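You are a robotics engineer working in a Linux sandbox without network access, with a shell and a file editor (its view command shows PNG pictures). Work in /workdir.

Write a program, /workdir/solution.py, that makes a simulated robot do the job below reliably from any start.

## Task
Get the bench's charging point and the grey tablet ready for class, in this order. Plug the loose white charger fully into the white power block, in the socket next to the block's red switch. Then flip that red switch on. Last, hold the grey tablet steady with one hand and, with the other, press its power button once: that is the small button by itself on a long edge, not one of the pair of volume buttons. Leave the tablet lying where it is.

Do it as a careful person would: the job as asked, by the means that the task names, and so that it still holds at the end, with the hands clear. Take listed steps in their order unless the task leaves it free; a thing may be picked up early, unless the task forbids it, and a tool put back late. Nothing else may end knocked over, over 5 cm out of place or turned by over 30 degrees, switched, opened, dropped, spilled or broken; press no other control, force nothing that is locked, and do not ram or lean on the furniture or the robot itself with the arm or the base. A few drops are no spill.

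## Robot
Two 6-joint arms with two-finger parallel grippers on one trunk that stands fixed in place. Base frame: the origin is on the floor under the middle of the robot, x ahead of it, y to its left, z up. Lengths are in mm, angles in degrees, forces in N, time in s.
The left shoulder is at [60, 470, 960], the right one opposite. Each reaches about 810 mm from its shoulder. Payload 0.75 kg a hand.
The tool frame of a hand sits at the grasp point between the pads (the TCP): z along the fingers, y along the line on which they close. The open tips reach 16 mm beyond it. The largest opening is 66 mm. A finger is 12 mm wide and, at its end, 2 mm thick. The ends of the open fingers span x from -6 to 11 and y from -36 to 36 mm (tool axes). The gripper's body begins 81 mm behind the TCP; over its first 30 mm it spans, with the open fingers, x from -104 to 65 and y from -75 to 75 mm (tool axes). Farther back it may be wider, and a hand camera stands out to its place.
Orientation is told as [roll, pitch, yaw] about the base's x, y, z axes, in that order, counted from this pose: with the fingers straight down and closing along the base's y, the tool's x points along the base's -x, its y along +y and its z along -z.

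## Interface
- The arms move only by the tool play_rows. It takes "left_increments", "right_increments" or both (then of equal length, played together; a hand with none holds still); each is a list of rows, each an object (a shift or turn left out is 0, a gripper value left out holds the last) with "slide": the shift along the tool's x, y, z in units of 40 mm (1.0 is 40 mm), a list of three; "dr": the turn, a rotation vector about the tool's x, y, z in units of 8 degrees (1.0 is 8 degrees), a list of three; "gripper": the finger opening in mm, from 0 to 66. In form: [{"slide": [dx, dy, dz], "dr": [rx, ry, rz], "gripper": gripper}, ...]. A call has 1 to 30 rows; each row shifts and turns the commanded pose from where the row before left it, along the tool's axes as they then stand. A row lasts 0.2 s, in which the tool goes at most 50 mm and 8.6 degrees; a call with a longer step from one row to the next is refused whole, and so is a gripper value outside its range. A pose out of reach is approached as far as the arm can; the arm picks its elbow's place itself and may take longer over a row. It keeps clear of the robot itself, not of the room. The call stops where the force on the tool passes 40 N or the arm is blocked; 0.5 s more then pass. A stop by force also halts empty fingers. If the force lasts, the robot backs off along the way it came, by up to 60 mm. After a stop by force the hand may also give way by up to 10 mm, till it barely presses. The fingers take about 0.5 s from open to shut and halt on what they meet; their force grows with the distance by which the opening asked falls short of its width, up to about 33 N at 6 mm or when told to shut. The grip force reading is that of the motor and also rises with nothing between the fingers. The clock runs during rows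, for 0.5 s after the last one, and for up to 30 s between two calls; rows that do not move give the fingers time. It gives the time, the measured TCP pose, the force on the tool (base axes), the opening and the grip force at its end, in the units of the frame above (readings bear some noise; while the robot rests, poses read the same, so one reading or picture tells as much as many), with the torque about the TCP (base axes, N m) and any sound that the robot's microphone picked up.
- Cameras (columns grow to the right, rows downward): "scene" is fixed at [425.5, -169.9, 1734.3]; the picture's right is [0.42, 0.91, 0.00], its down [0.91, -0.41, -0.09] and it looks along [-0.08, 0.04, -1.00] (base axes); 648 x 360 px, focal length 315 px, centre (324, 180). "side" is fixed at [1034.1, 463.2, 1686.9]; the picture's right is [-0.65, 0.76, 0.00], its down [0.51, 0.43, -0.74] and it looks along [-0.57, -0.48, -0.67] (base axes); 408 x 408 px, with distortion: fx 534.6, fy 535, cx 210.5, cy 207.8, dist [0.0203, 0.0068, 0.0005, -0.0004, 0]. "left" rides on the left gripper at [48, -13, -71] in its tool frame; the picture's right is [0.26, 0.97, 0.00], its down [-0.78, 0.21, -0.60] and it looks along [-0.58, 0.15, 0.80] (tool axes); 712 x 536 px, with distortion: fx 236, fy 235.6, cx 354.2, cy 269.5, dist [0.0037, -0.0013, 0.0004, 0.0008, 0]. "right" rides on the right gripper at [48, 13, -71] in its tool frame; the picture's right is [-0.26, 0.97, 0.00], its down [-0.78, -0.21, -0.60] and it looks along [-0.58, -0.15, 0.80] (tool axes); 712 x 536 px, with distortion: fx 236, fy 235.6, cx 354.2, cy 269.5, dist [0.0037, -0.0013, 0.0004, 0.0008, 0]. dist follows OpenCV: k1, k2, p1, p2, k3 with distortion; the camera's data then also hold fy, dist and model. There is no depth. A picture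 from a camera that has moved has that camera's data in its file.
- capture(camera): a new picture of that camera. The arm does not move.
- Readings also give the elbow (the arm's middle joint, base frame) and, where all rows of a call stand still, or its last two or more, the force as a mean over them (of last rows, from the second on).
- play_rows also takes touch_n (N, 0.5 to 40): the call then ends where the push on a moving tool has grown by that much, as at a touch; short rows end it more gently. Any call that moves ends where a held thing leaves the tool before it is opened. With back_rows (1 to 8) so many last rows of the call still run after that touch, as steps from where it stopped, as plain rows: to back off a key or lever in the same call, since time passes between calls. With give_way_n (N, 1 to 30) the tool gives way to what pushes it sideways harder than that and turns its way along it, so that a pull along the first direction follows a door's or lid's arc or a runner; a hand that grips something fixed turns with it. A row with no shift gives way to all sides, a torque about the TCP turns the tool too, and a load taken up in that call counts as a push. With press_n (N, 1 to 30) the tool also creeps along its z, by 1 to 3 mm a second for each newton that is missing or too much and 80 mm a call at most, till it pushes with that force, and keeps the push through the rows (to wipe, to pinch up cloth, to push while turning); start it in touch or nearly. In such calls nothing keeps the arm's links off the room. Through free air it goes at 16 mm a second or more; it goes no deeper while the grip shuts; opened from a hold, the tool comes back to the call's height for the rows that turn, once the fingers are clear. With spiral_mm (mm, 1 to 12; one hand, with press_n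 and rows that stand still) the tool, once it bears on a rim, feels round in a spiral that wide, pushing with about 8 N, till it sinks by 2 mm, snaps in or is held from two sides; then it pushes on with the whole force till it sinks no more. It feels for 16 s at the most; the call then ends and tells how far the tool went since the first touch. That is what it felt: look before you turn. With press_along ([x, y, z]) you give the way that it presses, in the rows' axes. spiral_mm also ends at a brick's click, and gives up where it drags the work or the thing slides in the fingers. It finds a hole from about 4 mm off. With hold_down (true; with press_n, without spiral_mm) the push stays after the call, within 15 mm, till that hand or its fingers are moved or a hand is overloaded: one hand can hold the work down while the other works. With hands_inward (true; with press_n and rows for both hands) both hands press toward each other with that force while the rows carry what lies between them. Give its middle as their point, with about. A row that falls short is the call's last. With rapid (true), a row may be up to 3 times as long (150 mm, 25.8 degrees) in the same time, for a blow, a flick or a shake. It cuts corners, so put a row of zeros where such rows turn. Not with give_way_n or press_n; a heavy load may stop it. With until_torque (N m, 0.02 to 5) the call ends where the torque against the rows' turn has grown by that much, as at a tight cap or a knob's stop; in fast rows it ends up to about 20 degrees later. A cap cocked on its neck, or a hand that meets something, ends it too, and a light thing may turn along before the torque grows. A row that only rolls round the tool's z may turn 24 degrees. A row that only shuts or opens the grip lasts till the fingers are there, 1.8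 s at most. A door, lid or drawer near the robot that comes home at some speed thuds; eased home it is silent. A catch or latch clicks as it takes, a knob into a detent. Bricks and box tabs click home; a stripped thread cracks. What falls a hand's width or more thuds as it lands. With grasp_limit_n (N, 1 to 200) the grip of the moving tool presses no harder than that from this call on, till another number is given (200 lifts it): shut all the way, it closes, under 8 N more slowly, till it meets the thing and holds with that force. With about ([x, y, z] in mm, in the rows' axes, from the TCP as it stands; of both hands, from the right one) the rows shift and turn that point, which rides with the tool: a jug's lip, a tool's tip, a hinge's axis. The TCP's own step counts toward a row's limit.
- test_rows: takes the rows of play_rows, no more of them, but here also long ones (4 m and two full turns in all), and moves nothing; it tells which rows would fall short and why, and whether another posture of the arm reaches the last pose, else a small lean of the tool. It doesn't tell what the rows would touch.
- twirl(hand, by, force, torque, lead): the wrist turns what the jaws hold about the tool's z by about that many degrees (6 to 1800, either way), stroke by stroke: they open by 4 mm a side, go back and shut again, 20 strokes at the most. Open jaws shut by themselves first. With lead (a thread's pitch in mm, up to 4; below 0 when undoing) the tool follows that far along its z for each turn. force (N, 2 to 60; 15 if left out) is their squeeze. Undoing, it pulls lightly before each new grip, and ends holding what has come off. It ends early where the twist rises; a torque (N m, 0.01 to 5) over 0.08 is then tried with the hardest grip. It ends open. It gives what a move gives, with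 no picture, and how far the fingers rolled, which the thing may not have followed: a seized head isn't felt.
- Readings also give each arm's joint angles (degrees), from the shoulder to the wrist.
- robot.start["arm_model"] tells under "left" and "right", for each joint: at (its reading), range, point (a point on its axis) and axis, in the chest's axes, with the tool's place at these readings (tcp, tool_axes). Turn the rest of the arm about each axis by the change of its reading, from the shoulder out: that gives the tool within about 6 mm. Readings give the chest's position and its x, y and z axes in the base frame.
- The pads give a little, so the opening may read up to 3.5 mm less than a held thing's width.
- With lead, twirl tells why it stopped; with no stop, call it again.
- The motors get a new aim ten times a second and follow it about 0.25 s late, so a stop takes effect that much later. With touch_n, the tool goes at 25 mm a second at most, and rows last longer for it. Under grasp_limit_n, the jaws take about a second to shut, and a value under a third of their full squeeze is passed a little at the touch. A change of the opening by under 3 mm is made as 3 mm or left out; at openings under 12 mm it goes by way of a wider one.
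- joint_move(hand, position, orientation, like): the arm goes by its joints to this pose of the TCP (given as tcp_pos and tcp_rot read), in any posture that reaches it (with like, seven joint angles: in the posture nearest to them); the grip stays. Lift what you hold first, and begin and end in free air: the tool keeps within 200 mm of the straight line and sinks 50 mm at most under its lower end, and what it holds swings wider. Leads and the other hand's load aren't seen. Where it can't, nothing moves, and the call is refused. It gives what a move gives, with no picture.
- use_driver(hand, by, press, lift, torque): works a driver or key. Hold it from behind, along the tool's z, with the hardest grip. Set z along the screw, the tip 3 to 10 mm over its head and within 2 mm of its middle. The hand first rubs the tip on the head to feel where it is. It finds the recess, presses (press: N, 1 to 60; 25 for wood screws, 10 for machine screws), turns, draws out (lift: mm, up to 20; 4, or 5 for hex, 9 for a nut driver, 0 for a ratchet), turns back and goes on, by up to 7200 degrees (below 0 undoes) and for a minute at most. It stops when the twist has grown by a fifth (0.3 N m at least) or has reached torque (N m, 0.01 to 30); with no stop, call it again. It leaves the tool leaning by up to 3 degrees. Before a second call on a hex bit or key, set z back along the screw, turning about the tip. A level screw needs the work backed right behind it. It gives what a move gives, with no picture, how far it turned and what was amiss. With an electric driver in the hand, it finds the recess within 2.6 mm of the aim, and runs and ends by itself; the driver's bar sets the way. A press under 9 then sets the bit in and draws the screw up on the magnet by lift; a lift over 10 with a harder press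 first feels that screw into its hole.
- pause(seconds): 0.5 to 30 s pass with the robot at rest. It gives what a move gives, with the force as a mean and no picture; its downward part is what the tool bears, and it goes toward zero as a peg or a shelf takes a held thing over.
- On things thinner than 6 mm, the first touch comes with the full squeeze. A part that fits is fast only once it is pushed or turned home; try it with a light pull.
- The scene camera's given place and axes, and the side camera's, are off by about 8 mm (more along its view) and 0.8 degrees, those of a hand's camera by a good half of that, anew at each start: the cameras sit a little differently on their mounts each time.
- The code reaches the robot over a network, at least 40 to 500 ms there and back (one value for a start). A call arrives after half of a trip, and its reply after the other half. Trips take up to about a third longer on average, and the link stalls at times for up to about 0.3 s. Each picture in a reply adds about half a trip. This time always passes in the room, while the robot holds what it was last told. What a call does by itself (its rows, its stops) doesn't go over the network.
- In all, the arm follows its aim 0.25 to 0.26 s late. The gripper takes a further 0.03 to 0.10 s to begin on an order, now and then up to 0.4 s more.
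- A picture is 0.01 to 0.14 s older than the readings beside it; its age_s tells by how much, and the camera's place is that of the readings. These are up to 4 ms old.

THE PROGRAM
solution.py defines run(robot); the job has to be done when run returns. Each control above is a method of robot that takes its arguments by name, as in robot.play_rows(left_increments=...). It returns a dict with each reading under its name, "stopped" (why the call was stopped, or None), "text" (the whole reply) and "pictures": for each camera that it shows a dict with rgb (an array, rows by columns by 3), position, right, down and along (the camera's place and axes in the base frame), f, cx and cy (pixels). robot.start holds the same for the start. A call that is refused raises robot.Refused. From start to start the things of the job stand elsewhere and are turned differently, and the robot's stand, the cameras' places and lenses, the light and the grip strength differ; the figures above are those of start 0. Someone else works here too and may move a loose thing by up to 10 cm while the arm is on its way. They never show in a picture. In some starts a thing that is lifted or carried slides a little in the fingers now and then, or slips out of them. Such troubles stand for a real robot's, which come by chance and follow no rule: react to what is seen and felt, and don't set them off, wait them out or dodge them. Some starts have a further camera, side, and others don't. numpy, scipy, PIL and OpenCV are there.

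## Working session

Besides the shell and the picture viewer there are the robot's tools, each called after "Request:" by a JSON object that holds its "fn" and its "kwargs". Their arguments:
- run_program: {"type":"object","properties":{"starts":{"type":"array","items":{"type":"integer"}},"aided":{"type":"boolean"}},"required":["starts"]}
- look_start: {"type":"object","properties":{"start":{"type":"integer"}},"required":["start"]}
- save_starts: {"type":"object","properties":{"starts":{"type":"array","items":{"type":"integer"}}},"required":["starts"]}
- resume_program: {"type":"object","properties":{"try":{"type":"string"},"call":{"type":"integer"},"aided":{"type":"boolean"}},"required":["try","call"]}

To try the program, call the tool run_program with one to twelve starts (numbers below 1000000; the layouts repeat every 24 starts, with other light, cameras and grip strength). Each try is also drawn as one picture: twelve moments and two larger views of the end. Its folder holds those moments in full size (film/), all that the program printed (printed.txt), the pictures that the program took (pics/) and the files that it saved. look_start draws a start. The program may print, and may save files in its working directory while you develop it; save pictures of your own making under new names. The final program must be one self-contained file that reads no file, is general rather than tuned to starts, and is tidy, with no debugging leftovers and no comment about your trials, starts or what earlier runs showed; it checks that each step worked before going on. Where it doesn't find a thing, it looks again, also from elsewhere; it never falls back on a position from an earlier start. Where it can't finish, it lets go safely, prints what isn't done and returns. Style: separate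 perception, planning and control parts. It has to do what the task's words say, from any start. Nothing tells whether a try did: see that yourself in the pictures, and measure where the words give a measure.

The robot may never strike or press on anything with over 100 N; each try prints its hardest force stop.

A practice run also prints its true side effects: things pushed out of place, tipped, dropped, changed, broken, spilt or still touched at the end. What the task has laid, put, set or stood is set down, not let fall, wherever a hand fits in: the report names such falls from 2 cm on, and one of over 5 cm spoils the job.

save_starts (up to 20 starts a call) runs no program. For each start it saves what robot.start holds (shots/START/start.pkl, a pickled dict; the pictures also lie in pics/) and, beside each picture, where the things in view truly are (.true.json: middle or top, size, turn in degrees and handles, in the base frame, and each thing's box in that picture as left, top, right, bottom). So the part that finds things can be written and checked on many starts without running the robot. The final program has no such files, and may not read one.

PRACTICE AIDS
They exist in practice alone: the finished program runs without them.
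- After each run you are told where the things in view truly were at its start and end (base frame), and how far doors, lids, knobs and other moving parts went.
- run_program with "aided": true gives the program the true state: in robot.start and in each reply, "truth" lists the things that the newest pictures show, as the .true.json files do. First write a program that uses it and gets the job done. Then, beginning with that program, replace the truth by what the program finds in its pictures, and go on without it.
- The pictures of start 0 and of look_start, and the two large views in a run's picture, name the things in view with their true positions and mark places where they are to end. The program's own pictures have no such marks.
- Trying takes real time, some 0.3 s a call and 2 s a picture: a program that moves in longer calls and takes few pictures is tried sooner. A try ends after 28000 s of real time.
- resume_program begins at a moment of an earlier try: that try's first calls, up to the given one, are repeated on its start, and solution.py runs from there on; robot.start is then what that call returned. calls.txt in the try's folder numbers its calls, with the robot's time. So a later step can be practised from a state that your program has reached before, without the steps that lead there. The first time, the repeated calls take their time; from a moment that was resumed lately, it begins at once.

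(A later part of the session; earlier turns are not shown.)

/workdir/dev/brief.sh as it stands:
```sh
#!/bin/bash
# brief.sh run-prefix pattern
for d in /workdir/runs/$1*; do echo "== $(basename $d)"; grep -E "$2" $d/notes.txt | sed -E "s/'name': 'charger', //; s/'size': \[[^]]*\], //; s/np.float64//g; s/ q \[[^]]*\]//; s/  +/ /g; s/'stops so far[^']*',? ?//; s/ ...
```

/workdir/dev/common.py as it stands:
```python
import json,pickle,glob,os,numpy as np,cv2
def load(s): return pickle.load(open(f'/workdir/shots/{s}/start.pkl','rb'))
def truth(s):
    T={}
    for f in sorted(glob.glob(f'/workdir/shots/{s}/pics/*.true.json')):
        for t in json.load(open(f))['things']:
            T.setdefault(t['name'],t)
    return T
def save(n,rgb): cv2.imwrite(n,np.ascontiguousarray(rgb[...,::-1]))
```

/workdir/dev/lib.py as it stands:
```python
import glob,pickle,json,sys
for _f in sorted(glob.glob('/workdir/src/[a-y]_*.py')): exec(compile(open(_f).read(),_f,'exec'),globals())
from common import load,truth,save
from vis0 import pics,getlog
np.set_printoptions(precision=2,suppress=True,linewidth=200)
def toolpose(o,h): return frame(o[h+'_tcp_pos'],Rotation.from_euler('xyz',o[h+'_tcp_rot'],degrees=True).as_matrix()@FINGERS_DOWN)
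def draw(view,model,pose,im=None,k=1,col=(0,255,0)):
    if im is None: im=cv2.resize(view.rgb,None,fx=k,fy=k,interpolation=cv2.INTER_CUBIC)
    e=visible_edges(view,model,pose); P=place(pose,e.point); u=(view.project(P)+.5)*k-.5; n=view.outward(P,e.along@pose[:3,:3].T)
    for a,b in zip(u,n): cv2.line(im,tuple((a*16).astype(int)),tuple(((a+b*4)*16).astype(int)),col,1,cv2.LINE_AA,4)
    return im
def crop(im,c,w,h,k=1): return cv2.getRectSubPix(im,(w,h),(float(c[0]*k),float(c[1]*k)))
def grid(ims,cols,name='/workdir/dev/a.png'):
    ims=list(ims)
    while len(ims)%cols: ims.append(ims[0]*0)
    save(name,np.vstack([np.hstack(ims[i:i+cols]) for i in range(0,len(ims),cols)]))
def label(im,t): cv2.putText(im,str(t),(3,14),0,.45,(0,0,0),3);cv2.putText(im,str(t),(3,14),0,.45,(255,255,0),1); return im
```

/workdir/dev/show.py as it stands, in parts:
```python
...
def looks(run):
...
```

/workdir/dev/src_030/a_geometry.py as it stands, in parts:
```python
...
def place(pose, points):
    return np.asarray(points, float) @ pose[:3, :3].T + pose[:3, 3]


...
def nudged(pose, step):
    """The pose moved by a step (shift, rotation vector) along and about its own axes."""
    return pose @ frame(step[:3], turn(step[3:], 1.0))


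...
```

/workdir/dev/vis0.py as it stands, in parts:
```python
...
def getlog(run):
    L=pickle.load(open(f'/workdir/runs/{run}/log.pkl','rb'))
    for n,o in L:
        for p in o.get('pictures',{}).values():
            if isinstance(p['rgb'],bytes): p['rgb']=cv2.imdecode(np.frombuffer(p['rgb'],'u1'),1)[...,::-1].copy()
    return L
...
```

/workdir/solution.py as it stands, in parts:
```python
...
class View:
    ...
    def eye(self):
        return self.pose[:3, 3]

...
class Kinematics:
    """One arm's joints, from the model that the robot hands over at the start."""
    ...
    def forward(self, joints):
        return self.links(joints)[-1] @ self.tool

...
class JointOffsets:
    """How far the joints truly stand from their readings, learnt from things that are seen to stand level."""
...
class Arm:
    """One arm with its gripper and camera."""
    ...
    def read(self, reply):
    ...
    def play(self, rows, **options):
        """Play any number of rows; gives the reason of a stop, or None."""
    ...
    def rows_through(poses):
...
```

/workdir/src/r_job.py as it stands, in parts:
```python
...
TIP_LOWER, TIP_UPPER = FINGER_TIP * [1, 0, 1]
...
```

Request:
{"fn": "run_program", "kwargs": {"starts": [100,101,102,103,104,105]}}

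```text
start 100: the program ran to its end; ended at 212 s after 125 calls; force stops 0; side effects: none; picture: runs/032_start100/film.png
truly, at the start (base frame, mm): charger middle [325.0, -144.0, 736.0], turned 146.0 degrees; desk socket middle [577.0, -285.0, 746.0], turned -90.0 degrees; power block switch middle [497.0, -280.0, 748.0], turned to -12.0 degrees (shut -12.0, open 12.0); tablet middle [290.0, 70.0, 710.0], turned 90.0 degrees; grey tablet power button middle [368.0, 2.0, 712.0], slid to -0.0 (shut 0.0, open 0.0); charging plug middle [415.0, 51.0, 708.0], turned 0.0 degrees; charging lead middle [505.0, -117.0, 710.0]; spray bottle trigger middle [730.0, 13.0, 930.0], turned to -0.0 degrees (shut 0.0, open 20.0); spray bottle middle [730.0, 50.0, 840.0], turned 90.0 degrees
truly, at the end (base frame, mm): charger middle [577.0, -285.0, 771.0], turned -90.0 degrees; desk socket middle [577.0, -285.0, 746.0], turned -90.0 degrees; power block switch middle [497.0, -280.0, 748.0], turned to 11.9 degrees (shut -12.0, open 12.0); tablet middle [290.0, 70.0, 710.0], turned 90.0 degrees; grey tablet power button middle [368.0, 1.0, 712.0], slid to -0.0 (shut 0.0, open 0.0); tablet middle [460.0, 565.0, 710.0], turned 176.0 degrees; notebook middle [675.0, 450.0, 711.0], turned -93.0 degrees; highlighter middle [671.0, 265.0, 713.0], turned 95.0 degrees; pen middle [680.0, 325.0, 710.0], turned -4.0 degrees; charging plug middle [415.0, 51.0, 708.0], turned -3.0 degrees
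truly, parts that move: power block switch turns from -12 (shut) to 12 (open) degrees: -12 at the start, -12 to 11.9 on the way, 11.9 at the end; grey tablet power button slides from 0 (shut) to 0 (open) mm: -0 at the start, -0 to -0 on the way, -0 at the end; spray bottle trigger turns from 0 (shut) to 20 (open) degrees: -0 at the start, -0 to -0 on the way, -0 at the end; grey tablet volume down button slides from 0 (shut) to 0 (open) mm: -0 at the start, -0 to -0 on the way, -0 at the end; grey tablet volume up button slides from 0 (shut) to 0 (open) mm: -0 at the start, -0 to -0 on the way, -0 at the end

start 101: the program ran to its end; ended at 159 s after 101 calls; force stops 0; side effects: none; picture: runs/032_start101/film.png
truly, at the start (base frame, mm): charger middle [348.0, -20.0, 737.0], turned -103.0 degrees; desk socket middle [627.0, -235.0, 746.0], turned -90.0 degrees; power block switch middle [547.0, -230.0, 748.0], turned to -12.0 degrees (shut -12.0, open 12.0); tablet middle [340.0, 120.0, 710.0], turned 90.0 degrees; charging plug middle [465.0, 101.0, 708.0], turned 0.0 degrees; charging lead middle [513.0, -17.0, 711.0]; spray bottle trigger middle [780.0, 63.0, 930.0], turned to -0.0 degrees (shut 0.0, open 20.0)
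truly, at the end (base frame, mm): charger middle [627.0, -235.0, 771.0], turned -90.0 degrees; desk socket middle [627.0, -235.0, 746.0], turned -90.0 degrees; power block switch middle [547.0, -230.0, 748.0], turned to 12.0 degrees (shut -12.0, open 12.0); tablet middle [342.0, 120.0, 710.0], turned 91.0 degrees; grey tablet power button middle [421.0, 53.0, 712.0], slid to -0.0 (shut 0.0, open 0.0); tablet middle [510.0, 615.0, 710.0], turned 176.0 degrees; charging plug middle [465.0, 101.0, 708.0], turned 0.0 degrees
truly, parts that move: power block switch turns from -12 (shut) to 12 (open) degrees: -12 at the start, -12 to 12 on the way, 12 at the end; spray bottle trigger turns from 0 (shut) to 20 (open) degrees: -0 at the start, -0 to -0 on the way, -0 at the end; grey tablet volume down button slides from 0 (shut) to 0 (open) mm: -0 at the start, -0 to -0 on the way, -0 at the end; grey tablet volume up button slides from 0 (shut) to 0 (open) mm: -0 at the start, -0 to -0 on the way, -0 at the end; grey tablet power button slides from 0 (shut) to 0 (open) mm: -0 at the start, -0 to -0 on the way, -0 at the end

start 102: the program ran to its end; ended at 248 s after 146 calls; force stops 0; side effects: none; picture: runs/032_start102/film.png
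truly, at the start (base frame, mm): charger middle [237.0, -100.0, 736.0], turned 145.0 degrees; desk socket middle [577.0, -235.0, 746.0], turned -90.0 degrees; power block switch middle [497.0, -230.0, 748.0], turned to -12.0 degrees (shut -12.0, open 12.0); tablet middle [290.0, 120.0, 710.0], turned 90.0 degrees; grey tablet power button middle [368.0, 52.0, 712.0], slid to -0.0 (shut 0.0, open 0.0); charging plug middle [415.0, 101.0, 708.0], turned 0.0 degrees; charging lead middle [448.0, -89.0, 710.0]; spray bottle trigger middle [730.0, 63.0, 930.0], turned to -0.0 degrees (shut 0.0, open 20.0); spray bottle middle [730.0, 100.0, 840.0], turned 90.0 degrees
truly, at the end (base frame, mm): charger middle [577.0, -234.0, 771.0], turned -90.0 degrees; desk socket middle [577.0, -235.0, 746.0], turned -90.0 degrees; power block switch middle [497.0, -230.0, 748.0], turned to 11.9 degrees (shut -12.0, open 12.0); tablet middle [293.0, 118.0, 710.0], turned 90.0 degrees; tablet middle [460.0, 615.0, 710.0], turned 176.0 degrees; charging plug middle [415.0, 101.0, 708.0], turned 0.0 degrees; highlighter middle [671.0, 315.0, 713.0], turned 95.0 degrees; pen middle [680.0, 375.0, 710.0], turned -4.0 degrees
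truly, parts that move: power block switch turns from -12 (shut) to 12 (open) degrees: -12 at the start, -12 to 11.9 on the way, 11.9 at the end; grey tablet power button slides from 0 (shut) to 0 (open) mm: -0 at the start, -0 to -0 on the way, -0 at the end; spray bottle trigger turns from 0 (shut) to 20 (open) degrees: -0 at the start, -0 to -0 on the way, -0 at the end; grey tablet volume up button slides from 0 (shut) to 0 (open) mm: -0 at the start, -0 to -0 on the way, -0 at the end; grey tablet volume down button slides from 0 (shut) to 0 (open) mm: -0 at the start, -0 to -0 on the way, -0 at the end

start 103: the program ran to its end; ended at 196 s after 141 calls; force stops 1, the hardest at 40 N; side effects: none; picture: runs/032_start103/film.png
truly, at the start (base frame, mm): charger middle [321.0, -87.0, 736.0], turned -95.0 degrees; desk socket middle [627.0, -235.0, 746.0], turned -90.0 degrees; power block switch middle [547.0, -230.0, 748.0], turned to -12.0 degrees (shut -12.0, open 12.0); tablet middle [340.0, 120.0, 710.0], turned 90.0 degrees; grey tablet power button middle [418.0, 52.0, 712.0], slid to -0.0 (shut 0.0, open 0.0); charging plug middle [465.0, 101.0, 708.0], turned 0.0 degrees; charging lead middle [489.0, -55.0, 710.0]; spray bottle trigger middle [780.0, 63.0, 930.0], turned to -0.0 degrees (shut 0.0, open 20.0)
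truly, at the end (base frame, mm): charger middle [627.0, -235.0, 771.0], turned -90.0 degrees; desk socket middle [627.0, -235.0, 746.0], turned -90.0 degrees; power block switch middle [547.0, -230.0, 748.0], turned to 11.9 degrees (shut -12.0, open 12.0); tablet middle [343.0, 119.0, 710.0], turned 90.0 degrees; grey tablet power button middle [420.0, 50.0, 712.0], slid to -0.0 (shut 0.0, open 0.0); tablet middle [510.0, 615.0, 710.0], turned 176.0 degrees; charging plug middle [465.0, 101.0, 708.0], turned 5.0 degrees
truly, parts that move: power block switch turns from -12 (shut) to 12 (open) degrees: -12 at the start, -12 to 11.9 on the way, 11.9 at the end; grey tablet power button slides from 0 (shut) to 0 (open) mm: -0 at the start, -0 to -0 on the way, -0 at the end; spray bottle trigger turns from 0 (shut) to 20 (open) degrees: -0 at the start, -0 to -0 on the way, -0 at the end; grey tablet volume up button slides from 0 (shut) to 0 (open) mm: -0 at the start, -0 to -0 on the way, -0 at the end; grey tablet volume down button slides from 0 (shut) to 0 (open) mm: -0 at the start, -0 to -0 on the way, -0 at the end

start 104: the program ran to its end; ended at 223 s after 138 calls; force stops 1, the hardest at 40 N; side effects: none; picture: runs/032_start104/film.png
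truly, at the start (base frame, mm): charger middle [289.0, -77.0, 736.0], turned -78.0 degrees; desk socket middle [627.0, -235.0, 746.0], turned -90.0 degrees; power block switch middle [547.0, -230.0, 748.0], turned to -12.0 degrees (shut -12.0, open 12.0); tablet middle [340.0, 120.0, 710.0], turned 90.0 degrees; grey tablet power button middle [418.0, 52.0, 712.0], slid to -0.0 (shut 0.0, open 0.0); charging lead middle [460.0, -52.0, 710.0]; charging plug middle [465.0, 101.0, 708.0], turned 0.0 degrees
truly, at the end (base frame, mm): charger middle [627.0, -236.0, 771.0], turned -90.0 degrees; desk socket middle [627.0, -235.0, 746.0], turned -90.0 degrees; power block switch middle [547.0, -230.0, 748.0], turned to 12.0 degrees (shut -12.0, open 12.0); tablet middle [341.0, 120.0, 710.0], turned 90.0 degrees; grey tablet power button middle [419.0, 51.0, 712.0], slid to -0.0 (shut 0.0, open 0.0); tablet middle [510.0, 615.0, 710.0], turned 176.0 degrees; charging plug middle [465.0, 101.0, 708.0], turned 0.0 degrees
truly, parts that move: power block switch turns from -12 (shut) to 12 (open) degrees: -12 at the start, -12 to 12 on the way, 12 at the end; grey tablet power button slides from 0 (shut) to 0 (open) mm: -0 at the start, -0 to -0 on the way, -0 at the end; spray bottle trigger turns from 0 (shut) to 20 (open) degrees: -0 at the start, -0 to -0 on the way, -0 at the end; grey tablet volume up button slides from 0 (shut) to 0 (open) mm: -0 at the start, -0 to -0 on the way, -0 at the end; grey tablet volume down button slides from 0 (shut) to 0 (open) mm: -0 at the start, -0 to -0 on the way, -0 at the end

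start 105: the program ran to its end; ended at 225 s after 151 calls; force stops 0; side effects: none; picture: runs/032_start105/film.png
truly, at the start (base frame, mm): charger middle [239.0, -68.0, 737.0], turned -127.0 degrees; desk socket middle [577.0, -235.0, 746.0], turned -90.0 degrees; power block switch middle [497.0, -230.0, 748.0], turned to -12.0 degrees (shut -12.0, open 12.0); tablet middle [290.0, 120.0, 710.0], turned 90.0 degrees; charging plug middle [415.0, 101.0, 708.0], turned 0.0 degrees; charging lead middle [432.0, -61.0, 710.0]
truly, at the end (base frame, mm): charger middle [577.0, -235.0, 771.0], turned -90.0 degrees; desk socket middle [577.0, -235.0, 746.0], turned -90.0 degrees; power block switch middle [497.0, -230.0, 748.0], turned to 12.0 degrees (shut -12.0, open 12.0); tablet middle [290.0, 119.0, 710.0], turned 90.0 degrees; tablet middle [460.0, 615.0, 710.0], turned 176.0 degrees; charging plug middle [415.0, 101.0, 708.0], turned 3.0 degrees; highlighter middle [671.0, 315.0, 713.0], turned 95.0 degrees; pen middle [680.0, 375.0, 710.0], turned -4.0 degrees
truly, parts that move: power block switch turns from -12 (shut) to 12 (open) degrees: -12 at the start, -12 to 12 on the way, 12 at the end; spray bottle trigger turns from 0 (shut) to 20 (open) degrees: -0 at the start, -0 to -0 on the way, -0 at the end; grey tablet volume up button slides from 0 (shut) to 0 (open) mm: -0 at the start, -0 to -0 on the way, -0 at the end; grey tablet volume down button slides from 0 (shut) to 0 (open) mm: -0 at the start, -0 to -0 on the way, -0 at the end; grey tablet power button slides from 0 (shut) to 0 (open) mm: -0 at the start, -0 to -0 on the way, -0 at the end
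```

```bash
cd /workdir; dev/brief.sh 032 'proud|TROUBLE| tap|lit|stands| hold\[|touch\[|switch' 150 | sed -E 's/ t [0-9.]+ \[[^]]*\]//'
```

```text
== 032_start100
 stands [ 348.83 -306.63 744.57] [-2.05 1.29 -1.43 0.41 0.09 0.06]
 proud 0.83 0.9 [-0.33 -1.16 -0.03 1.56 -1.09 -1.36] None
79 tap13 F [ 0.1 -1.3 -9.2] w 0.0 17.9 ['heard: click']
 switch 0.91 0.26666666666666666 0.7114511979253668 None
99 touch[0.59 0.03 0.46] F [-7.2 6.8 7.8] w 66.0 0.0 
100 hold[ 3.21 -2.36 -1.31] F [-0.9 3.7 24.1] w 66.0 0.1 
112 tap2 F [15. 16.8 -9.2] w 0.0 17.8 
116 tap4 F [14.8 16.2 -9.2] w 0.0 18.1 ['heard: click']
lit False
== 032_start101
 proud 0.79 0.93 [ 0.32 -0.63 0.24 0.37 0.13 -0.7 ] None
55 tap13 F [ 1.6 -0.4 -8.1] w 0.0 22.2 ['heard: click']
 switch 0.92 0.3333333333333333 0.9333333333333333 None
77 touch[ 0.6 -0.71 1.11] F [-7.9 6.2 7. ] w 66.0 0.0 
78 hold[ 4.86 -1.4 0.65] F [-2.9 -1.1 19. ] w 66.0 0.1 
92 tap2 F [17.3 21.8 -8.9] w 0.0 22.3 ['heard: click']
lit True
== 032_start102
 stands [ 356.05 -235.76 744.45] [ 0.1 2.26 -1.55 0.37 0.21 0.1 ]
 proud 0.67 0.94 [ 0.73 -0.9 0.95 0.7 -0. -0.31] None
98 tap13 F [-2.7 -0.2 -8.7] w 0.0 22.0 ['heard: click']
 switch 0.94 0.2056212345759074 0.6905685318143744 None
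120 touch[ 0.18 -0.1 0.46] F [-5.3 6.4 7.6] w 66.0 0.0 
121 hold[ 3.25 -1.89 0.08] F [-3.4 4.1 24.8] w 66.0 0.2 
135 tap2 F [14. 17.1 -8.7] w 0.0 21.4 
137 tap4 F [12.9 17.2 -9.3] w 0.0 22.1 ['heard: click, click']
lit True
== 032_start103
 proud 0.71 0.92 [-2.22 0.25 -0.82 0.91 0.7 0.43] None
97 tap13 F [-0.7 -1.2 -9.6] w 0.0 19.5 ['heard: click', ]
 switch 0.95 0.14417411088943483 0.7137003384138408 None
119 touch[ 0.11 -1.6 0.57] F [-11.5 6.7 8.7] w 66.0 0.3 []
120 hold[ 3.28 -3.53 0.24] F [-1.9 0.6 22.1] w 66.0 0.1 []
132 tap2 F [ 17.8 20.8 -10.1] w 0.0 19.9 ['heard: click, click', ]
lit False
== 032_start104
 proud 0.85 0.95 [ 0.64 -0.19 5.64 0.04 -0.51 -0.65] None
 proud 0.87 0.92 [ 1.04 -0.27 0.22 0.05 0.99 -0.39] None
90 tap13 F [-0.4 -1.1 -9.3] w 0.0 25.2 ['heard: click', ]
 switch 0.95 0.14045006036758423 0.6965488069935849 None
112 touch[ 1.35 -0.38 0.74] F [-6.4 9.7 11.4] w 65.9 0.1 []
113 hold[ 3.52 -2.62 0.63] F [-4.1 1.5 16.8] w 65.9 0.1 []
129 tap2 F [ 20.6 23.2 -10.6] w 0.0 25.9 ['heard: click', ]
lit True
== 032_start105
 stands [ 347.25 -248.33 745.66] [-0.1 0.01 -0.34 -0.04 -0.23 -0.05]
 proud 0.61 0.89 [-0.35 0.45 0.85 0.4 1.9 -0.28] None
 proud 0.57 0.89 [-1.29 0.1 1.2 1.36 5.35 0.47] None
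109 tap13 F [-2.4 -0.7 -9. ] w 0.0 18.0 ['heard: click']
 switch 0.91 0.4 0.7554154584282323 None
130 touch[-0.02 0.63 1.68] F [-8.5 6.1 7.6] w 66.1 0.1 
131 hold[ 1.48 -0.69 0.16] F [ 0.8 1.8 20.6] w 66.1 0.1 
142 tap2 F [ 12.5 15.3 -10.7] w 0.0 16.9 ['heard: click']
lit True
```

View /workdir/runs/032_start102/film.png

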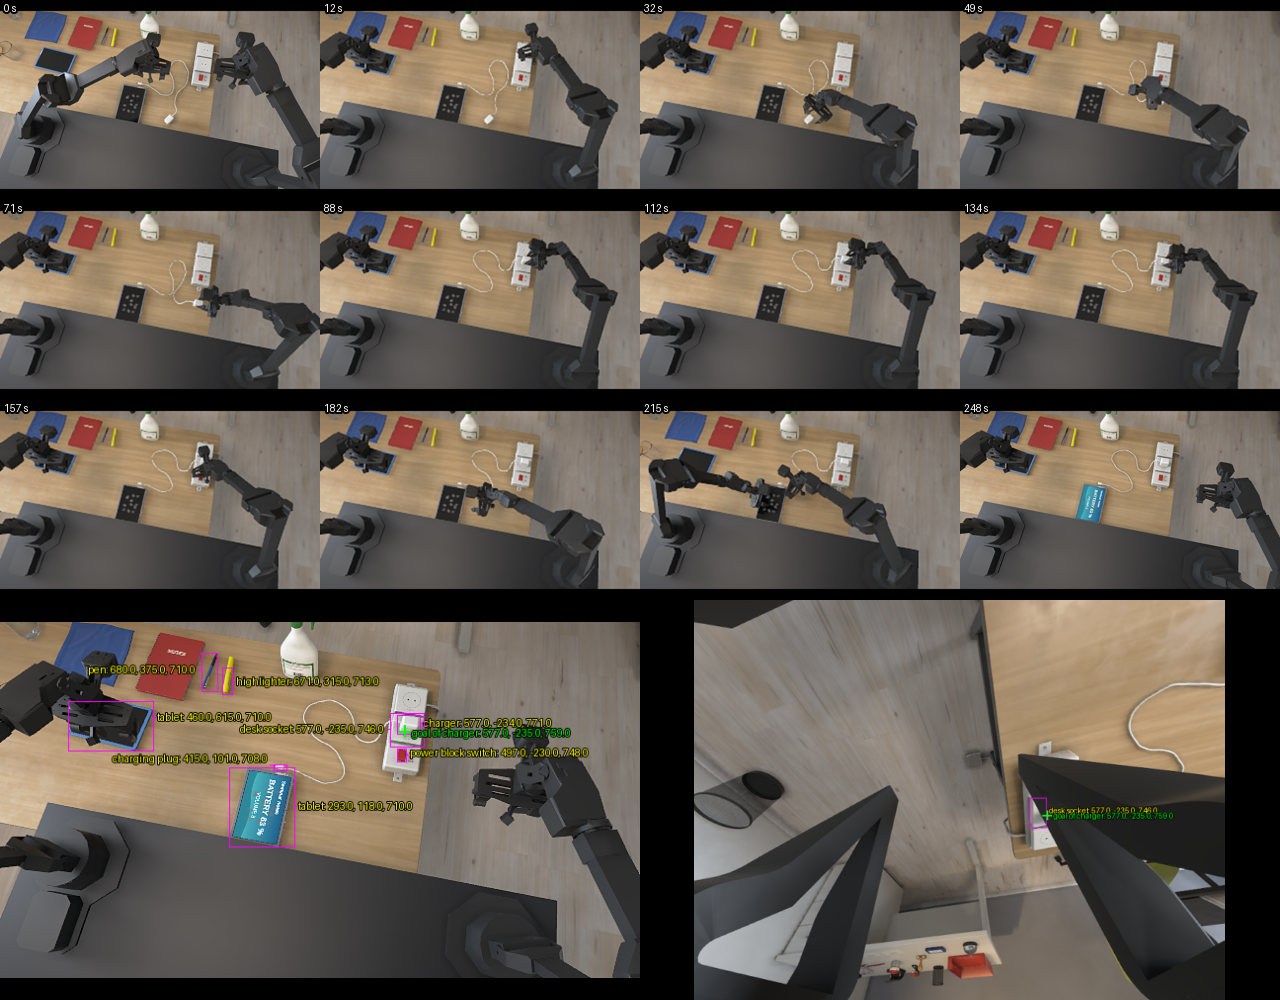

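```bash
cd /workdir; cat > dev/ends.py <<'E'
"""ends.py prefix : last film frame and last hand picture of each run"""
from show import *
import os
ims=[]
for d in sorted(sum((glob.glob('/workdir/runs/'+a+'*') for a in sys.argv[1:] if a[0]!='-'),[])):
    f=sorted(glob.glob(d+'/film/*.png'))[-1]; im=cv2.imread(f)[...,::-1]; im=cv2.resize(im,(432,240),interpolation=cv2.INTER_AREA)
    if '-h' in sys.argv:
        l=looks(os.path.basename(d))[-1]; im=np.vstack([im,cv2.resize(l['view'].rgb,(432,325),interpolation=cv2.INTER_AREA)])
    ims.append(label(np.ascontiguousarray(im),os.path.basename(d)))
grid(ims,3)
E
python3 dev/ends.py 032 -h
```

```text
(no output)
```

View /workdir/dev/a.png

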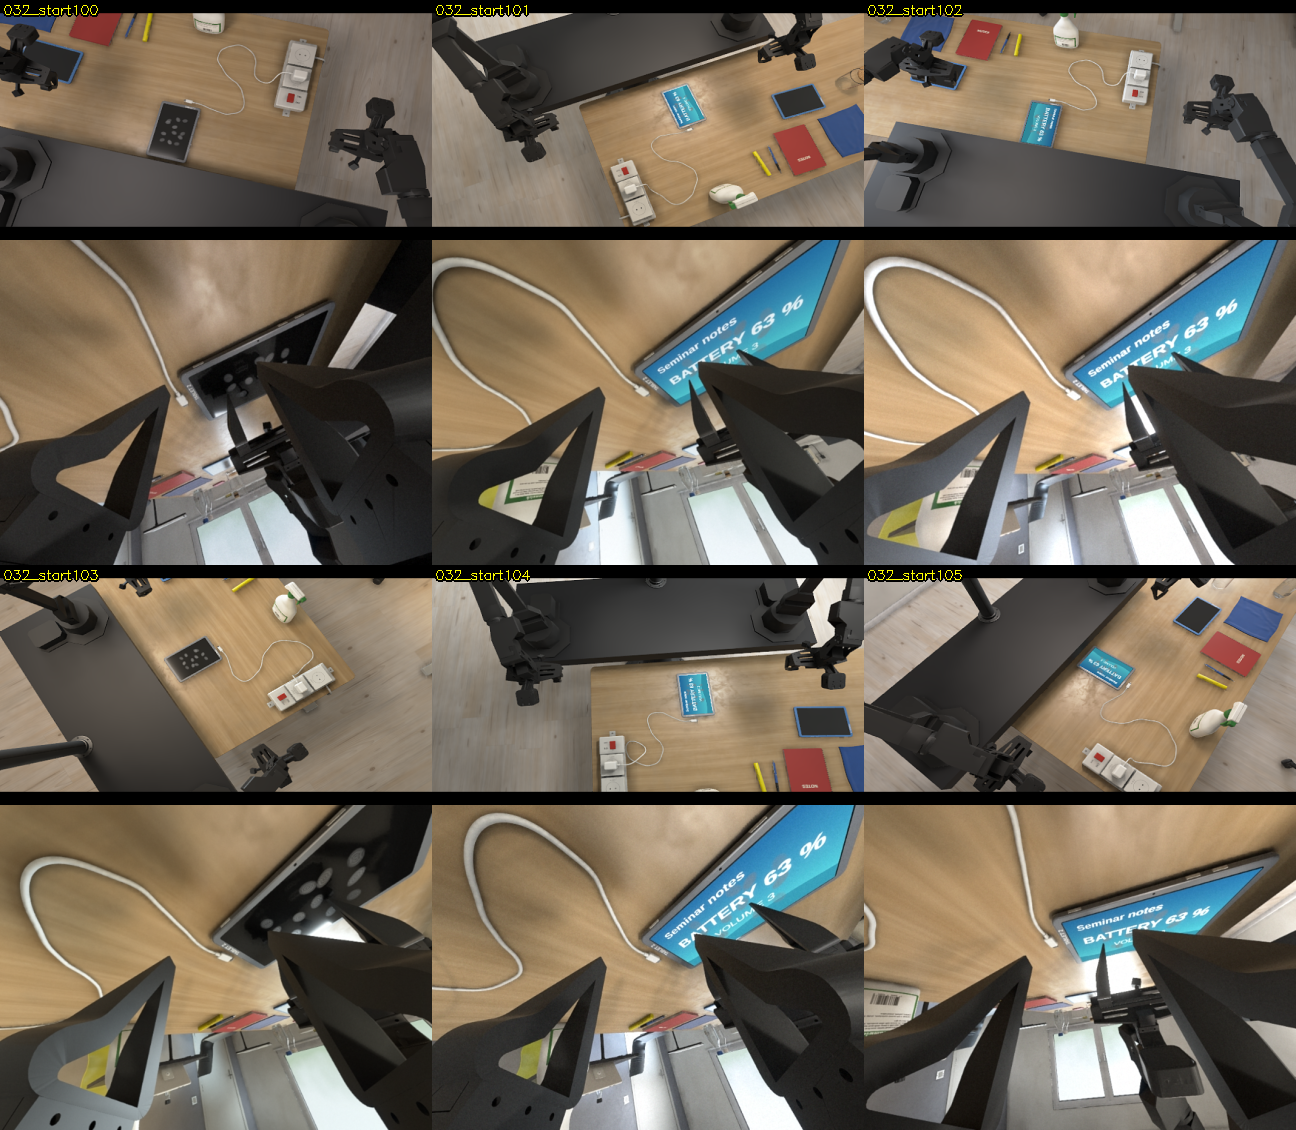

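```bash
cd /workdir; for s in 100 103 102; do echo == $s; grep -E 'presser|near|start|tap[0-9] ' runs/032_start$s/notes.txt | cut -c1-200; tail -22 runs/032_start$s/calls.txt | cut -c1-150 | head -16; done; python3 - <<'E'
import sys; sys.path.insert(0,'dev')
from lib import *
L=getlog('027_start10')
for n,o in L[::-1]:
    if n=='capture' and any('power button' in t['name'] for t in o['truth']):
        for t in o['truth']:
            if 'tablet' in t['name']: print(t)
        break
E
```

```text
== 100
  presser 84.04668119853015 26.967193520621304 43.508448203185324
  near 0.63 191 0.4 [ 4.35 -8.15 -0.27 -0.91 -0.73  2.25] [0.29 0.58 0.54 0.27 0.44 0.35] None
  near 0.94 181 1.0 [ 0.39 -2.44 -0.36  1.02  0.64 -1.34] [0.14 0.38 0.32 0.27 0.18 0.14] None
  near 0.85 174 1.0 [-0.2  -0.7  -0.27 -0.01  0.07 -0.  ] [0.15 0.32 0.27 0.22 0.13 0.13] None
  start [ 78.64 -77.08  -4.69] [2.7 1.4 3. ]
112 tap2 t 189.7 [373.97 -17.7  723.22] q [ 45.9  56.7  68.7  33.9  54.8 -63. ] F [15.  16.8 -9.2] w 0.0 17.8 
  start [ 78.82 -77.61  -3.15] [-2.2 -2.5 -5. ]
116 tap4 t 195.0 [375.86 -17.69 725.32] q [ 45.7  56.4  69.   34.1  54.3 -63.7] F [14.8 16.2 -9.2] w 0.0 18.1 ['heard: click']
104 179.2 s capture
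105 181.1 s play_rows
106 181.3 s capture
107 182.8 s play_rows
108 182.9 s capture
109 185.0 s play_rows
110 186.6 s play_rows
111 187.4 s play_rows
112 189.7 s play_rows
113 190.6 s play_rows
114 191.5 s play_rows
115 192.5 s play_rows
116 195.0 s play_rows
117 196.9 s play_rows
118 198.4 s play_rows
119 198.6 s capture
== 103
  presser 56.60228585506946 23.34136655487386 38.02807574988715
  near 0.96 173 1.0 [15.34 -1.84  0.69 -0.07  0.26 -0.75] [0.22 0.27 0.27 0.18 0.22 0.16] None
  near 0.95 136 1.0 [ 0.01 -0.16  0.52 -0.    0.06 -0.  ] [0.5  0.92 0.76 0.3  0.18 0.17] None
  near 0.87 124 1.0 [ 0.14  0.25 -0.04  0.04 -0.05 -0.17] [0.52 0.81 0.62 0.27 0.19 0.23] None
  start [ 78.17 -76.72  -3.97] [-7.6 -8.4  2. ]
132 tap2 t 181.0 [424.2   30.64 725.3 ] q [ 50.4  59.7  60.9  19.7  39.4 -18.3] F [ 17.8  20.8 -10.1] w 0.0 19.9 ['heard: click, click', 'stops so far: 1, the hardest at 40 N']
120 165.9 s play_rows
121 170.0 s play_rows
122 170.8 s play_rows
123 171.6 s play_rows
124 171.6 s capture
125 173.3 s play_rows
126 173.4 s capture
127 174.8 s play_rows
128 174.8 s capture
129 176.5 s play_rows
130 177.8 s play_rows
131 178.6 s play_rows
132 181.0 s play_rows
133 182.8 s play_rows
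134 184.1 s play_rows
135 184.2 s capture
== 102
  presser 66.86805440374943 23.34136655487386 37.022899373287245
  near 0.98 179 1.0 [ 10.4  -12.9   -0.35   0.31   0.22   0.16] [0.2  0.25 0.27 0.17 0.22 0.15] None
  near 0.98 158 1.0 [-0.28 -1.26  0.72 -0.12  0.15  0.06] [0.19 0.33 0.27 0.18 0.16 0.13] None
  near 0.88 139 1.0 [ 0.22 -0.24 -0.25 -0.04 -0.12 -0.26] [0.29 0.58 0.35 0.21 0.13 0.15] None
  start [ 78.82 -79.11  -1.53] [-12.3 -14.1   5.6]
135 tap2 t 226.4 [383.49  22.95 724.57] q [ 52.   55.2  70.1  26.7  39.7 -32. ] F [14.  17.1 -8.7] w 0.0 21.4 
  start [ 77.79 -77.66  -4.17] [-1.5 -1.1 -8.4]
137 tap4 t 230.2 [384.05  23.1  725.71] q [ 51.9  55.1  70.2  27.3  39.6 -33.1] F [12.9 17.2 -9.3] w 0.0 22.1 ['heard: click, click']
125 212.6 s capture
126 214.8 s play_rows
127 215.1 s capture
128 216.8 s play_rows
129 217.1 s capture
130 219.2 s play_rows
131 220.8 s play_rows
132 221.9 s play_rows
133 222.9 s play_rows
134 224.0 s play_rows
135 226.4 s play_rows
136 227.5 s play_rows
137 230.2 s play_rows
138 232.4 s play_rows
139 234.1 s play_rows
140 234.5 s capture
{'name': 'tablet', 'centre': [342.0, 169.0, 710.0], 'size': [138.0, 10.0, 213.0], 'yaw': 91.0, 'tilt': 90, 'foot_top_z': [705.0, 715.0]}
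{'name': 'grey tablet power button', 'centre': [421.0, 102.0, 712.0], 'handles': [[421.0, 101.0, 712.0]], 'moves': 'slides', 'axis': [-0.02, 1.0, 0.0], 'now': -0.0, 'shut_open': [0.0, 0.0]}
{'name': 'grey tablet volume down button', 'centre': [309.0, 100.0, 712.0], 'handles': [[309.0, 98.0, 712.0]], 'moves': 'slides', 'axis': [-0.02, 1.0, 0.0], 'now': -0.0, 'shut_open': [0.0, 0.0]}
{'name': 'grey tablet volume up button', 'centre': [287.0, 99.0, 712.0], 'handles': [[287.0, 98.0, 711.0]], 'moves': 'slides', 'axis': [-0.02, 1.0, 0.0], 'now': -0.0, 'shut_open': [0.0, 0.0]}
```

```bash
cd /workdir; cat dev/e9.py | head -40; python3 - <<'E'
import sys; sys.path.insert(0,'dev')
from lib import *
for run,c in (('032_start103',132),('032_start100',112),('032_start100',116),('032_start101',92)):
    L=[x for x in getlog(run) if x[0] not in('tag',)]
    o=L[c][1]; rows=o['args']['right_increments']; T=toolpose(L[c-1][1],'right'); P=T.copy()
    print(run,c,o.get('heard'))
    for r in rows:
        P=nudged(P,np.r_[np.array(r['slide'])*40,np.array(r['dr'])*8]); print('  ',place(P,TIP_UPPER)-place(T,TIP_UPPER))
    print('  end',place(toolpose(o,'right'),TIP_UPPER)-place(T,TIP_UPPER), 'left moved',np.array(o['left_tcp_pos'])-L[c-1][1]['left_tcp_pos'],o['left_ft_force'])
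E
```

```text
def axes_of(o): return Rotation.from_euler('xyz',o['right_tcp_rot'],degrees=True).as_matrix()@FINGERS_DOWN
def rep(t,o,robot):
    c=[x for x in robot.capture(camera='right').get('truth',[]) if x['name']=='charger']
    note(t,o['clock'],o['right_tcp_pos'],o['right_tcp_rot'],o['right_ft_force'],o.get('heard'),(o['stopped'] or '')[:70],c and (c[0]['centre'],c[0]['tilt'],c[0]['foot_top_z']))
    return 'snap' in (o.get('heard') or '')
def run(robot):
    o=robot.start
    lever=np.array(o['right_tcp_pos'])-[60,-470,960]; sw=unit(np.cross(np.cross(Z,lever),lever)); out=unit(lever*[1,1,0])
    sw=unit(sw-0.25*out)
    def rep2(t,o):
        c=[x for x in robot.capture(camera='right').get('truth',[]) if x['name']=='charger']
        note(t,o['clock'],o['right_tcp_pos'],o['right_tcp_rot'],o['right_ft_force'],o.get('heard'),(o['stopped'] or '')[:70],c and (c[0]['centre'],c[0]['tilt'],c[0]['foot_top_z']))
    def sl(v): return {'slide':(axes_of(o).T@np.array(v,float)/40).tolist()}
    o=robot.play_rows(right_increments=[sl([0,0,12]),{},sl([0,-12,0]),{},sl([0,0,-6]),sl([0,0,-6])]); rep2('moved',o)
    for F,v in ((20,[0,0,0]),(28,[0,0,0]),(28,[0,-1,0]),(28,[0,-1,0])):
        o=robot.play_rows(right_increments=[sl(v)]*5+[{}]*8,press_n=F,press_along=(axes_of(o).T@sw).tolist())
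        rep2(F,o)
032_start103 132 click, click
   [-4.45 -0.27 -8.3 ]
   [-4.54  2.65 -8.33]
   [-4.62  5.56 -8.37]
   [-4.71  8.47 -8.4 ]
   [-4.71  8.47 -8.4 ]
   [ 2.49 13.31 14.68]
   [ 2.52 10.08 14.62]
   [ 2.56  6.85 14.55]
   [ 2.6   3.62 14.48]
  end [-0.97  1.38 -1.57] left moved [0.1 0.  0. ] [-2.1, 1.8, 19.7]
032_start100 112 None
   [1.97 5.4  1.58]
   [1.87 8.4  1.82]
   [ 1.76 11.39  2.07]
   [ 1.76 11.39  2.07]
   [ 9.22 16.01 22.47]
   [ 9.29 12.82 22.36]
   [ 9.36  9.63 22.24]
   [ 9.43  6.45 22.13]
  end [-1.87 -0.18 -0.77] left moved [0.1 0.  0. ] [-2.4, 0.9, 19.8]
032_start100 116 click
   [ -5.13  -7.1  -18.04]
   [ -5.34  -3.28 -18.41]
   [ -5.56   0.54 -18.79]
   [ -5.78   4.36 -19.17]
   [ -5.78   4.36 -19.17]
   [2.08 9.66 0.99]
   [2.19 5.8  0.97]
   [2.3  1.94 0.94]
   [ 2.41 -1.92  0.91]
  end [-0.05  0.44 -0.19] left moved [0.1 0.  0. ] [-3.3, 1.9, 19.9]
032_start101 92 click
   [ -3.63  -4.9  -19.02]
   [ -3.22  -1.8  -18.93]
   [ -2.82   1.31 -18.85]
   [ -2.41   4.41 -18.76]
   [ -2.41   4.41 -18.76]
   [ 4.92 10.22  4.09]
   [4.86 7.03 4.11]
   [4.81 3.85 4.13]
   [4.76 0.66 4.15]
  end [ 0.15  2.18 -1.76] left moved [0.3 0.3 0. ] [-4.0, 1.4, 20.6]
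```

```bash
cd /workdir; python3 - <<'E'
import sys; sys.path.insert(0,'dev')
from lib import *
for run,a,b in (('032_start100',109,120),('032_start102',130,141),('032_start103',129,136)):
    L=[x for x in getlog(run) if x[0] not in('tag',)]
    print(run)
    for c in range(a,b):
        o=L[c][1]
        if L[c][0]=='capture': print('  ',c,'capture',o.get('heard'),list(o)[:6]); continue
        print('  ',c,o['clock'],place(toolpose(o,'right'),TIP_UPPER),o.get('heard'),list(o['pictures']),o['right_ft_force'],o['left_ft_force'])
E
ls runs/032_start100/film runs/032_start102/film
```

```text
032_start100
   109 185.0 [372.98  -8.04 729.39] None [] [-13.2, -13.5, 4.6] [-2.9, 1.7, 19.2]
   110 186.6 [371.98  -6.81 712.81] None [] [-5.4, -6.4, 6.1] [-1.4, 2.5, 24.0]
   111 187.4 [370.61  -8.47 710.54] None [] [2.7, 1.4, 3.0] [-3.2, 1.2, 17.0]
   112 189.7 [368.74  -8.65 709.77] None [] [15.0, 16.8, -9.2] [-2.4, 0.9, 19.8]
   113 190.6 [369.55  -9.88 709.75] None [] [11.1, 12.1, -9.6] [-2.7, 3.0, 22.6]
   114 191.5 [371.56  -9.84 711.04] None [] [0.7, 2.0, -7.8] [-2.5, 0.5, 20.2]
   115 192.5 [370.82  -8.99 712.08] None [] [-2.2, -2.5, -5.0] [-1.9, -0.2, 20.3]
   116 195.0 [370.77  -8.55 711.89] click [] [14.8, 16.2, -9.2] [-3.3, 1.9, 19.9]
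   117 196.9 [371.23 -33.31 782.16] None [] [13.2, 13.3, -8.7] [-3.4, 1.6, 22.3]
   118 198.4 [370.07 -35.12 781.93] None [] [4.4, 5.0, -7.3] [-2.8, 1.8, 19.9]
   119 capture None ['stopped', 'text', 'taken', 'pictures', 'args']
032_start102
   130 219.2 [377.56  37.02 733.33] None [] [-8.6, -12.6, 5.9] [-3.0, 0.3, 19.1]
   131 220.8 [377.91  40.56 717.13] None [] [-11.8, -15.2, 7.0] [-2.7, 0.7, 19.3]
   132 221.9 [374.59  37.41 714.94] None [] [11.5, 16.7, -11.1] [-1.6, 1.3, 19.0]
   133 222.9 [373.17  36.04 715.72] None [] [12.4, 17.6, -9.7] [-2.1, -0.1, 18.6]
   134 224.0 [375.74  34.72 717.81] None [] [-12.3, -14.1, 5.6] [-1.9, 0.9, 18.6]
   135 226.4 [374.74  35.14 712.96] None [] [14.0, 17.1, -8.7] [-2.0, 0.6, 18.8]
   136 227.5 [374.7   36.07 715.08] None [] [-1.5, -1.1, -8.4] [-1.7, 0.7, 18.4]
   137 230.2 [375.32  35.43 714.22] click, click [] [12.9, 17.2, -9.3] [-2.0, 2.0, 22.0]
   138 232.4 [373.76  11.35 786.27] None [] [4.4, 7.1, -8.0] [-1.6, 2.4, 20.9]
   139 234.1 [374.02  10.06 786.08] None [] [13.9, 15.3, -6.8] [-2.5, 1.5, 19.7]
   140 capture None ['stopped', 'text', 'taken', 'pictures', 'args']
032_start103
   129 176.5 [424.62  41.15 730.26] None [] [-11.5, -15.2, 4.4] [-2.8, 0.7, 20.1]
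   130 177.8 [424.28  41.44 711.61] None [] [-12.5, -18.2, 6.6] [-3.0, 0.7, 20.1]
   131 178.6 [424.97  41.42 712.7 ] None [] [-7.6, -8.4, 2.0] [-4.0, 1.3, 19.9]
   132 181.0 [424.    42.8  711.14] click, click [] [17.8, 20.8, -10.1] [-2.1, 1.8, 19.7]
   133 182.8 [424.66  15.57 780.37] None [] [13.9, 17.4, -8.1] [-3.3, 1.1, 19.9]
   134 184.1 [424.28  13.6  780.12] None [] [16.5, 18.2, -7.0] [-2.8, 1.6, 19.7]
   135 capture None ['stopped', 'text', 'taken', 'pictures', 'args']
runs/032_start100/film:
00_0s.png
01_14s.png
02_24s.png
03_44s.png
04_61s.png
05_73s.png
06_100s.png
07_114s.png
08_136s.png
09_161s.png
10_183s.png
11_212s.png

runs/032_start102/film:
00_0s.png
01_12s.png
02_32s.png
03_49s.png
04_71s.png
05_88s.png
06_112s.png
07_134s.png
08_157s.png
09_182s.png
10_215s.png
11_248s.png
```

```bash
cd /workdir; cat > dev/mkres.py <<'E'
"""mkres.py run exp.py : solution.py for a resumed experiment"""
from lib import *
L=getlog(sys.argv[1]); st=L[0][1]
S={k:st[k] for k in ('arm_model','chest position','chest axes')}
src=''.join(open(f).read() for f in sorted(glob.glob('/workdir/src/[a-y]_*.py')))+open('/workdir/dev/rec.py').read()
src+='\nSTART=%r\n'%(S,)+'''
def revive(robot,hand):
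    a=Arm.__new__(Arm); a.robot,a.hand=robot,hand; a.kinematics=Kinematics(START,hand); a.offsets=JointOffsets(a.kinematics)
    a.slack,a.heard=np.zeros(6),[]; a.read(robot.start); return a
def blue(robot):
    o=robot.capture(camera='right'); r=o['pictures']['right']['rgb'].astype(int)
    return round(float(((r[...,2]-r[...,0])>70).mean()),3), o.get('heard')
'''+open('/workdir/dev/'+sys.argv[2]).read()
open('/workdir/solution.py','w').write(src)
E
cat > dev/e11.py <<'E'
def run(robot):
    a=revive(robot,'right'); print('start',blue(robot),place(a.pose,TIP_UPPER))
    q=a.joints+np.array([0,-1.2,0.4,0,0,0])   # rough command
    def step(v,t):
        nonlocal q
        J=np.column_stack([(place(a.kinematics.forward(a.joints+0.01*np.eye(6)[i]),TIP_UPPER)-place(a.pose,TIP_UPPER))/0.01 for i in (0,3,4)])
        dq=np.zeros(6); dq[[0,3,4]]=np.linalg.lstsq(np.vstack([J*[[1],[1],[0.0]],0.3*np.eye(3)]),np.r_[v,0,0,0],rcond=None)[0]
        a.heard=[]; a.play(a.rows_through([a.kinematics.forward(q),a.kinematics.forward(q+dq)])); q=q+dq
        print(t,dq,place(a.pose,TIP_UPPER),a.force,a.heard,blue(robot))
    for i in range(16): step([0,1.2,0],'in')
    for i in range(8): step([0,-2.0,0],'out')
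E
cd dev; python3 mkres.py 032_start100 e11.py
```

```text
(no output)
```

Request:
{"fn": "resume_program", "kwargs": {"try": "032_start100", "call": 115}}

```text
start 100: the program ran to its end; ended at 221 s after 49 calls; force stops 0; side effects: tablet is still touched; picture: runs/033_start100/film.png
truly, at the start (base frame, mm): charger middle [325.0, -144.0, 736.0], turned 146.0 degrees; desk socket middle [577.0, -285.0, 746.0], turned -90.0 degrees; power block switch middle [497.0, -280.0, 748.0], turned to -12.0 degrees (shut -12.0, open 12.0); tablet middle [290.0, 70.0, 710.0], turned 90.0 degrees; grey tablet power button middle [368.0, 2.0, 712.0], slid to -0.0 (shut 0.0, open 0.0); charging plug middle [415.0, 51.0, 708.0], turned 0.0 degrees; charging lead middle [505.0, -117.0, 710.0]; spray bottle trigger middle [730.0, 13.0, 930.0], turned to -0.0 degrees (shut 0.0, open 20.0); spray bottle middle [730.0, 50.0, 840.0], turned 90.0 degrees
truly, at the end (base frame, mm): charger middle [577.0, -285.0, 771.0], turned -90.0 degrees; desk socket middle [577.0, -285.0, 746.0], turned -90.0 degrees; power block switch middle [497.0, -280.0, 748.0], turned to 11.9 degrees (shut -12.0, open 12.0); tablet middle [292.0, 67.0, 710.0], turned 92.0 degrees; charging plug middle [415.0, 51.0, 708.0], turned -3.0 degrees; grey tablet volume down button middle [261.0, -2.0, 712.0], slid to -0.0 (shut 0.0, open 0.0); grey tablet volume up button middle [239.0, -3.0, 712.0], slid to -0.0 (shut 0.0, open 0.0); charging lead middle [541.0, -100.0, 714.0]; spray bottle middle [730.0, 50.0, 840.0], turned 90.0 degrees; highlighter middle [671.0, 265.0, 713.0], turned 95.0 degrees; spray bottle trigger middle [730.0, 13.0, 930.0], turned to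 -0.0 degrees (shut 0.0, open 20.0); pen middle [680.0, 325.0, 710.0], turned -4.0 degrees; highlighter cap middle [716.0, 270.0, 713.0], turned 95.0 degrees
truly, parts that move: power block switch turns from -12 (shut) to 12 (open) degrees: -12 at the start, -12 to 11.9 on the way, 11.9 at the end; grey tablet power button slides from 0 (shut) to 0 (open) mm: -0 at the start, -0 to -0 on the way, -0 at the end; spray bottle trigger turns from 0 (shut) to 20 (open) degrees: -0 at the start, -0 to -0 on the way, -0 at the end; grey tablet volume down button slides from 0 (shut) to 0 (open) mm: -0 at the start, -0 to -0 on the way, -0 at the end; grey tablet volume up button slides from 0 (shut) to 0 (open) mm: -0 at the start, -0 to -0 on the way, -0 at the end
start (0.029, None) [371.02  -9.39 712.08]
in [ 0.08  0.    0.    0.13 -0.24  0.  ] [370.51  -7.58 712.99] [-4.  -5.4 -5.4] [] (0.029, None)
in [ 0.08  0.    0.    0.13 -0.24  0.  ] [370.31  -6.32 713.92] [-3.1 -3.  -4.7] [] (0.032, None)
in [ 0.08  0.    0.    0.13 -0.24  0.  ] [370.36  -5.48 714.33] [ 4.7  4.  -4.6] [] (0.032, None)
in [ 0.08  0.    0.    0.13 -0.24  0.  ] [370.67  -3.54 715.55] [-4.3 -5.4 -3.7] [] (0.035, None)
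in [ 0.08  0.    0.    0.13 -0.24  0.  ] [371.23  -1.66 715.95] [ 7.3  5.4 -6. ] [] (0.038, None)
in [ 0.08  0.    0.    0.13 -0.25  0.  ] [372.18  -0.27 716.49] [10.2  9.4 -5.1] [] (0.039, None)
in [ 0.08  0.    0.    0.13 -0.25  0.  ] [371.4    0.53 716.68] [ 1.2  1.3 -3.9] [] (0.039, None)
in [ 0.08  0.    0.    0.13 -0.25  0.  ] [371.2    1.05 717.4 ] [-4.5 -5.9 -2.2] [] (0.039, None)
in [ 0.08  0.    0.    0.13 -0.25  0.  ] [371.65   3.28 718.36] [-0.3 -1.1 -3.4] [] (0.041, None)
in [ 0.08  0.    0.    0.13 -0.25  0.  ] [371.51   4.72 718.47] [ 0.2 -1.5 -2.7] [] (0.045, None)
in [ 0.08  0.    0.    0.13 -0.25  0.  ] [371.66   5.24 718.77] [ 0.4 -1.3 -2.5] [] (0.045, None)
in [ 0.08  0.    0.    0.13 -0.25  0.  ] [372.72   7.15 719.21] [ 7.   6.1 -3.5] [] (0.046, None)
in [ 0.08  0.    0.    0.13 -0.25  0.  ] [373.33   8.12 719.83] [12.8 10.2 -3.7] [] (0.05, None)
in [ 0.09  0.    0.    0.13 -0.25  0.  ] [373.45   8.34 719.94] [ 1.1 -1.3 -2. ] [] (0.049, None)
in [ 0.09  0.    0.    0.13 -0.25  0.  ] [373.27   9.44 720.33] [ 1.3 -2.9 -0.5] [] (0.053, None)
in [ 0.09  0.    0.    0.13 -0.25  0.  ] [373.89  10.69 720.33] [ 7.6  4.1 -2.4] [] (0.054, None)
out [-0.14  0.    0.   -0.22  0.42  0.  ] [373.91  10.89 720.32] [14.  11.6 -4.4] [] (0.054, None)
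out [-0.14  0.    0.   -0.22  0.42  0.  ] [373.33  11.1  720.75] [ 3.2  5.3 -3.8] [] (0.053, None)
out [-0.14  0.    0.   -0.22  0.42  0.  ] [371.8    9.93 720.94] [ 2.   2.1 -4. ] [] (0.051, None)
out [-0.14  0.    0.   -0.22  0.42  0.  ] [372.3    8.83 720.34] [ 9.4 10.4 -4.7] [] (0.05, None)
out [-0.14  0.    0.   -0.22  0.42  0.  ] [370.89   4.35 719.73] [-7.3 -6.  -1.9] [] (0.042, None)
out [-0.14  0.    0.   -0.22  0.41  0.  ] [371.89   3.85 720.23] [10.1 11.3 -4.4] [] (0.043, None)
out [-0.14  0.    0.   -0.22  0.41  0.  ] [371.59   1.48 720.42] [-1.3 -1.  -2.1] [] (0.041, None)
out [-0.14  0.    0.   -0.22  0.41  0.  ] [372.41   0.36 720.  ] [10.2 10.5 -4.8] [] (0.04, None)
```

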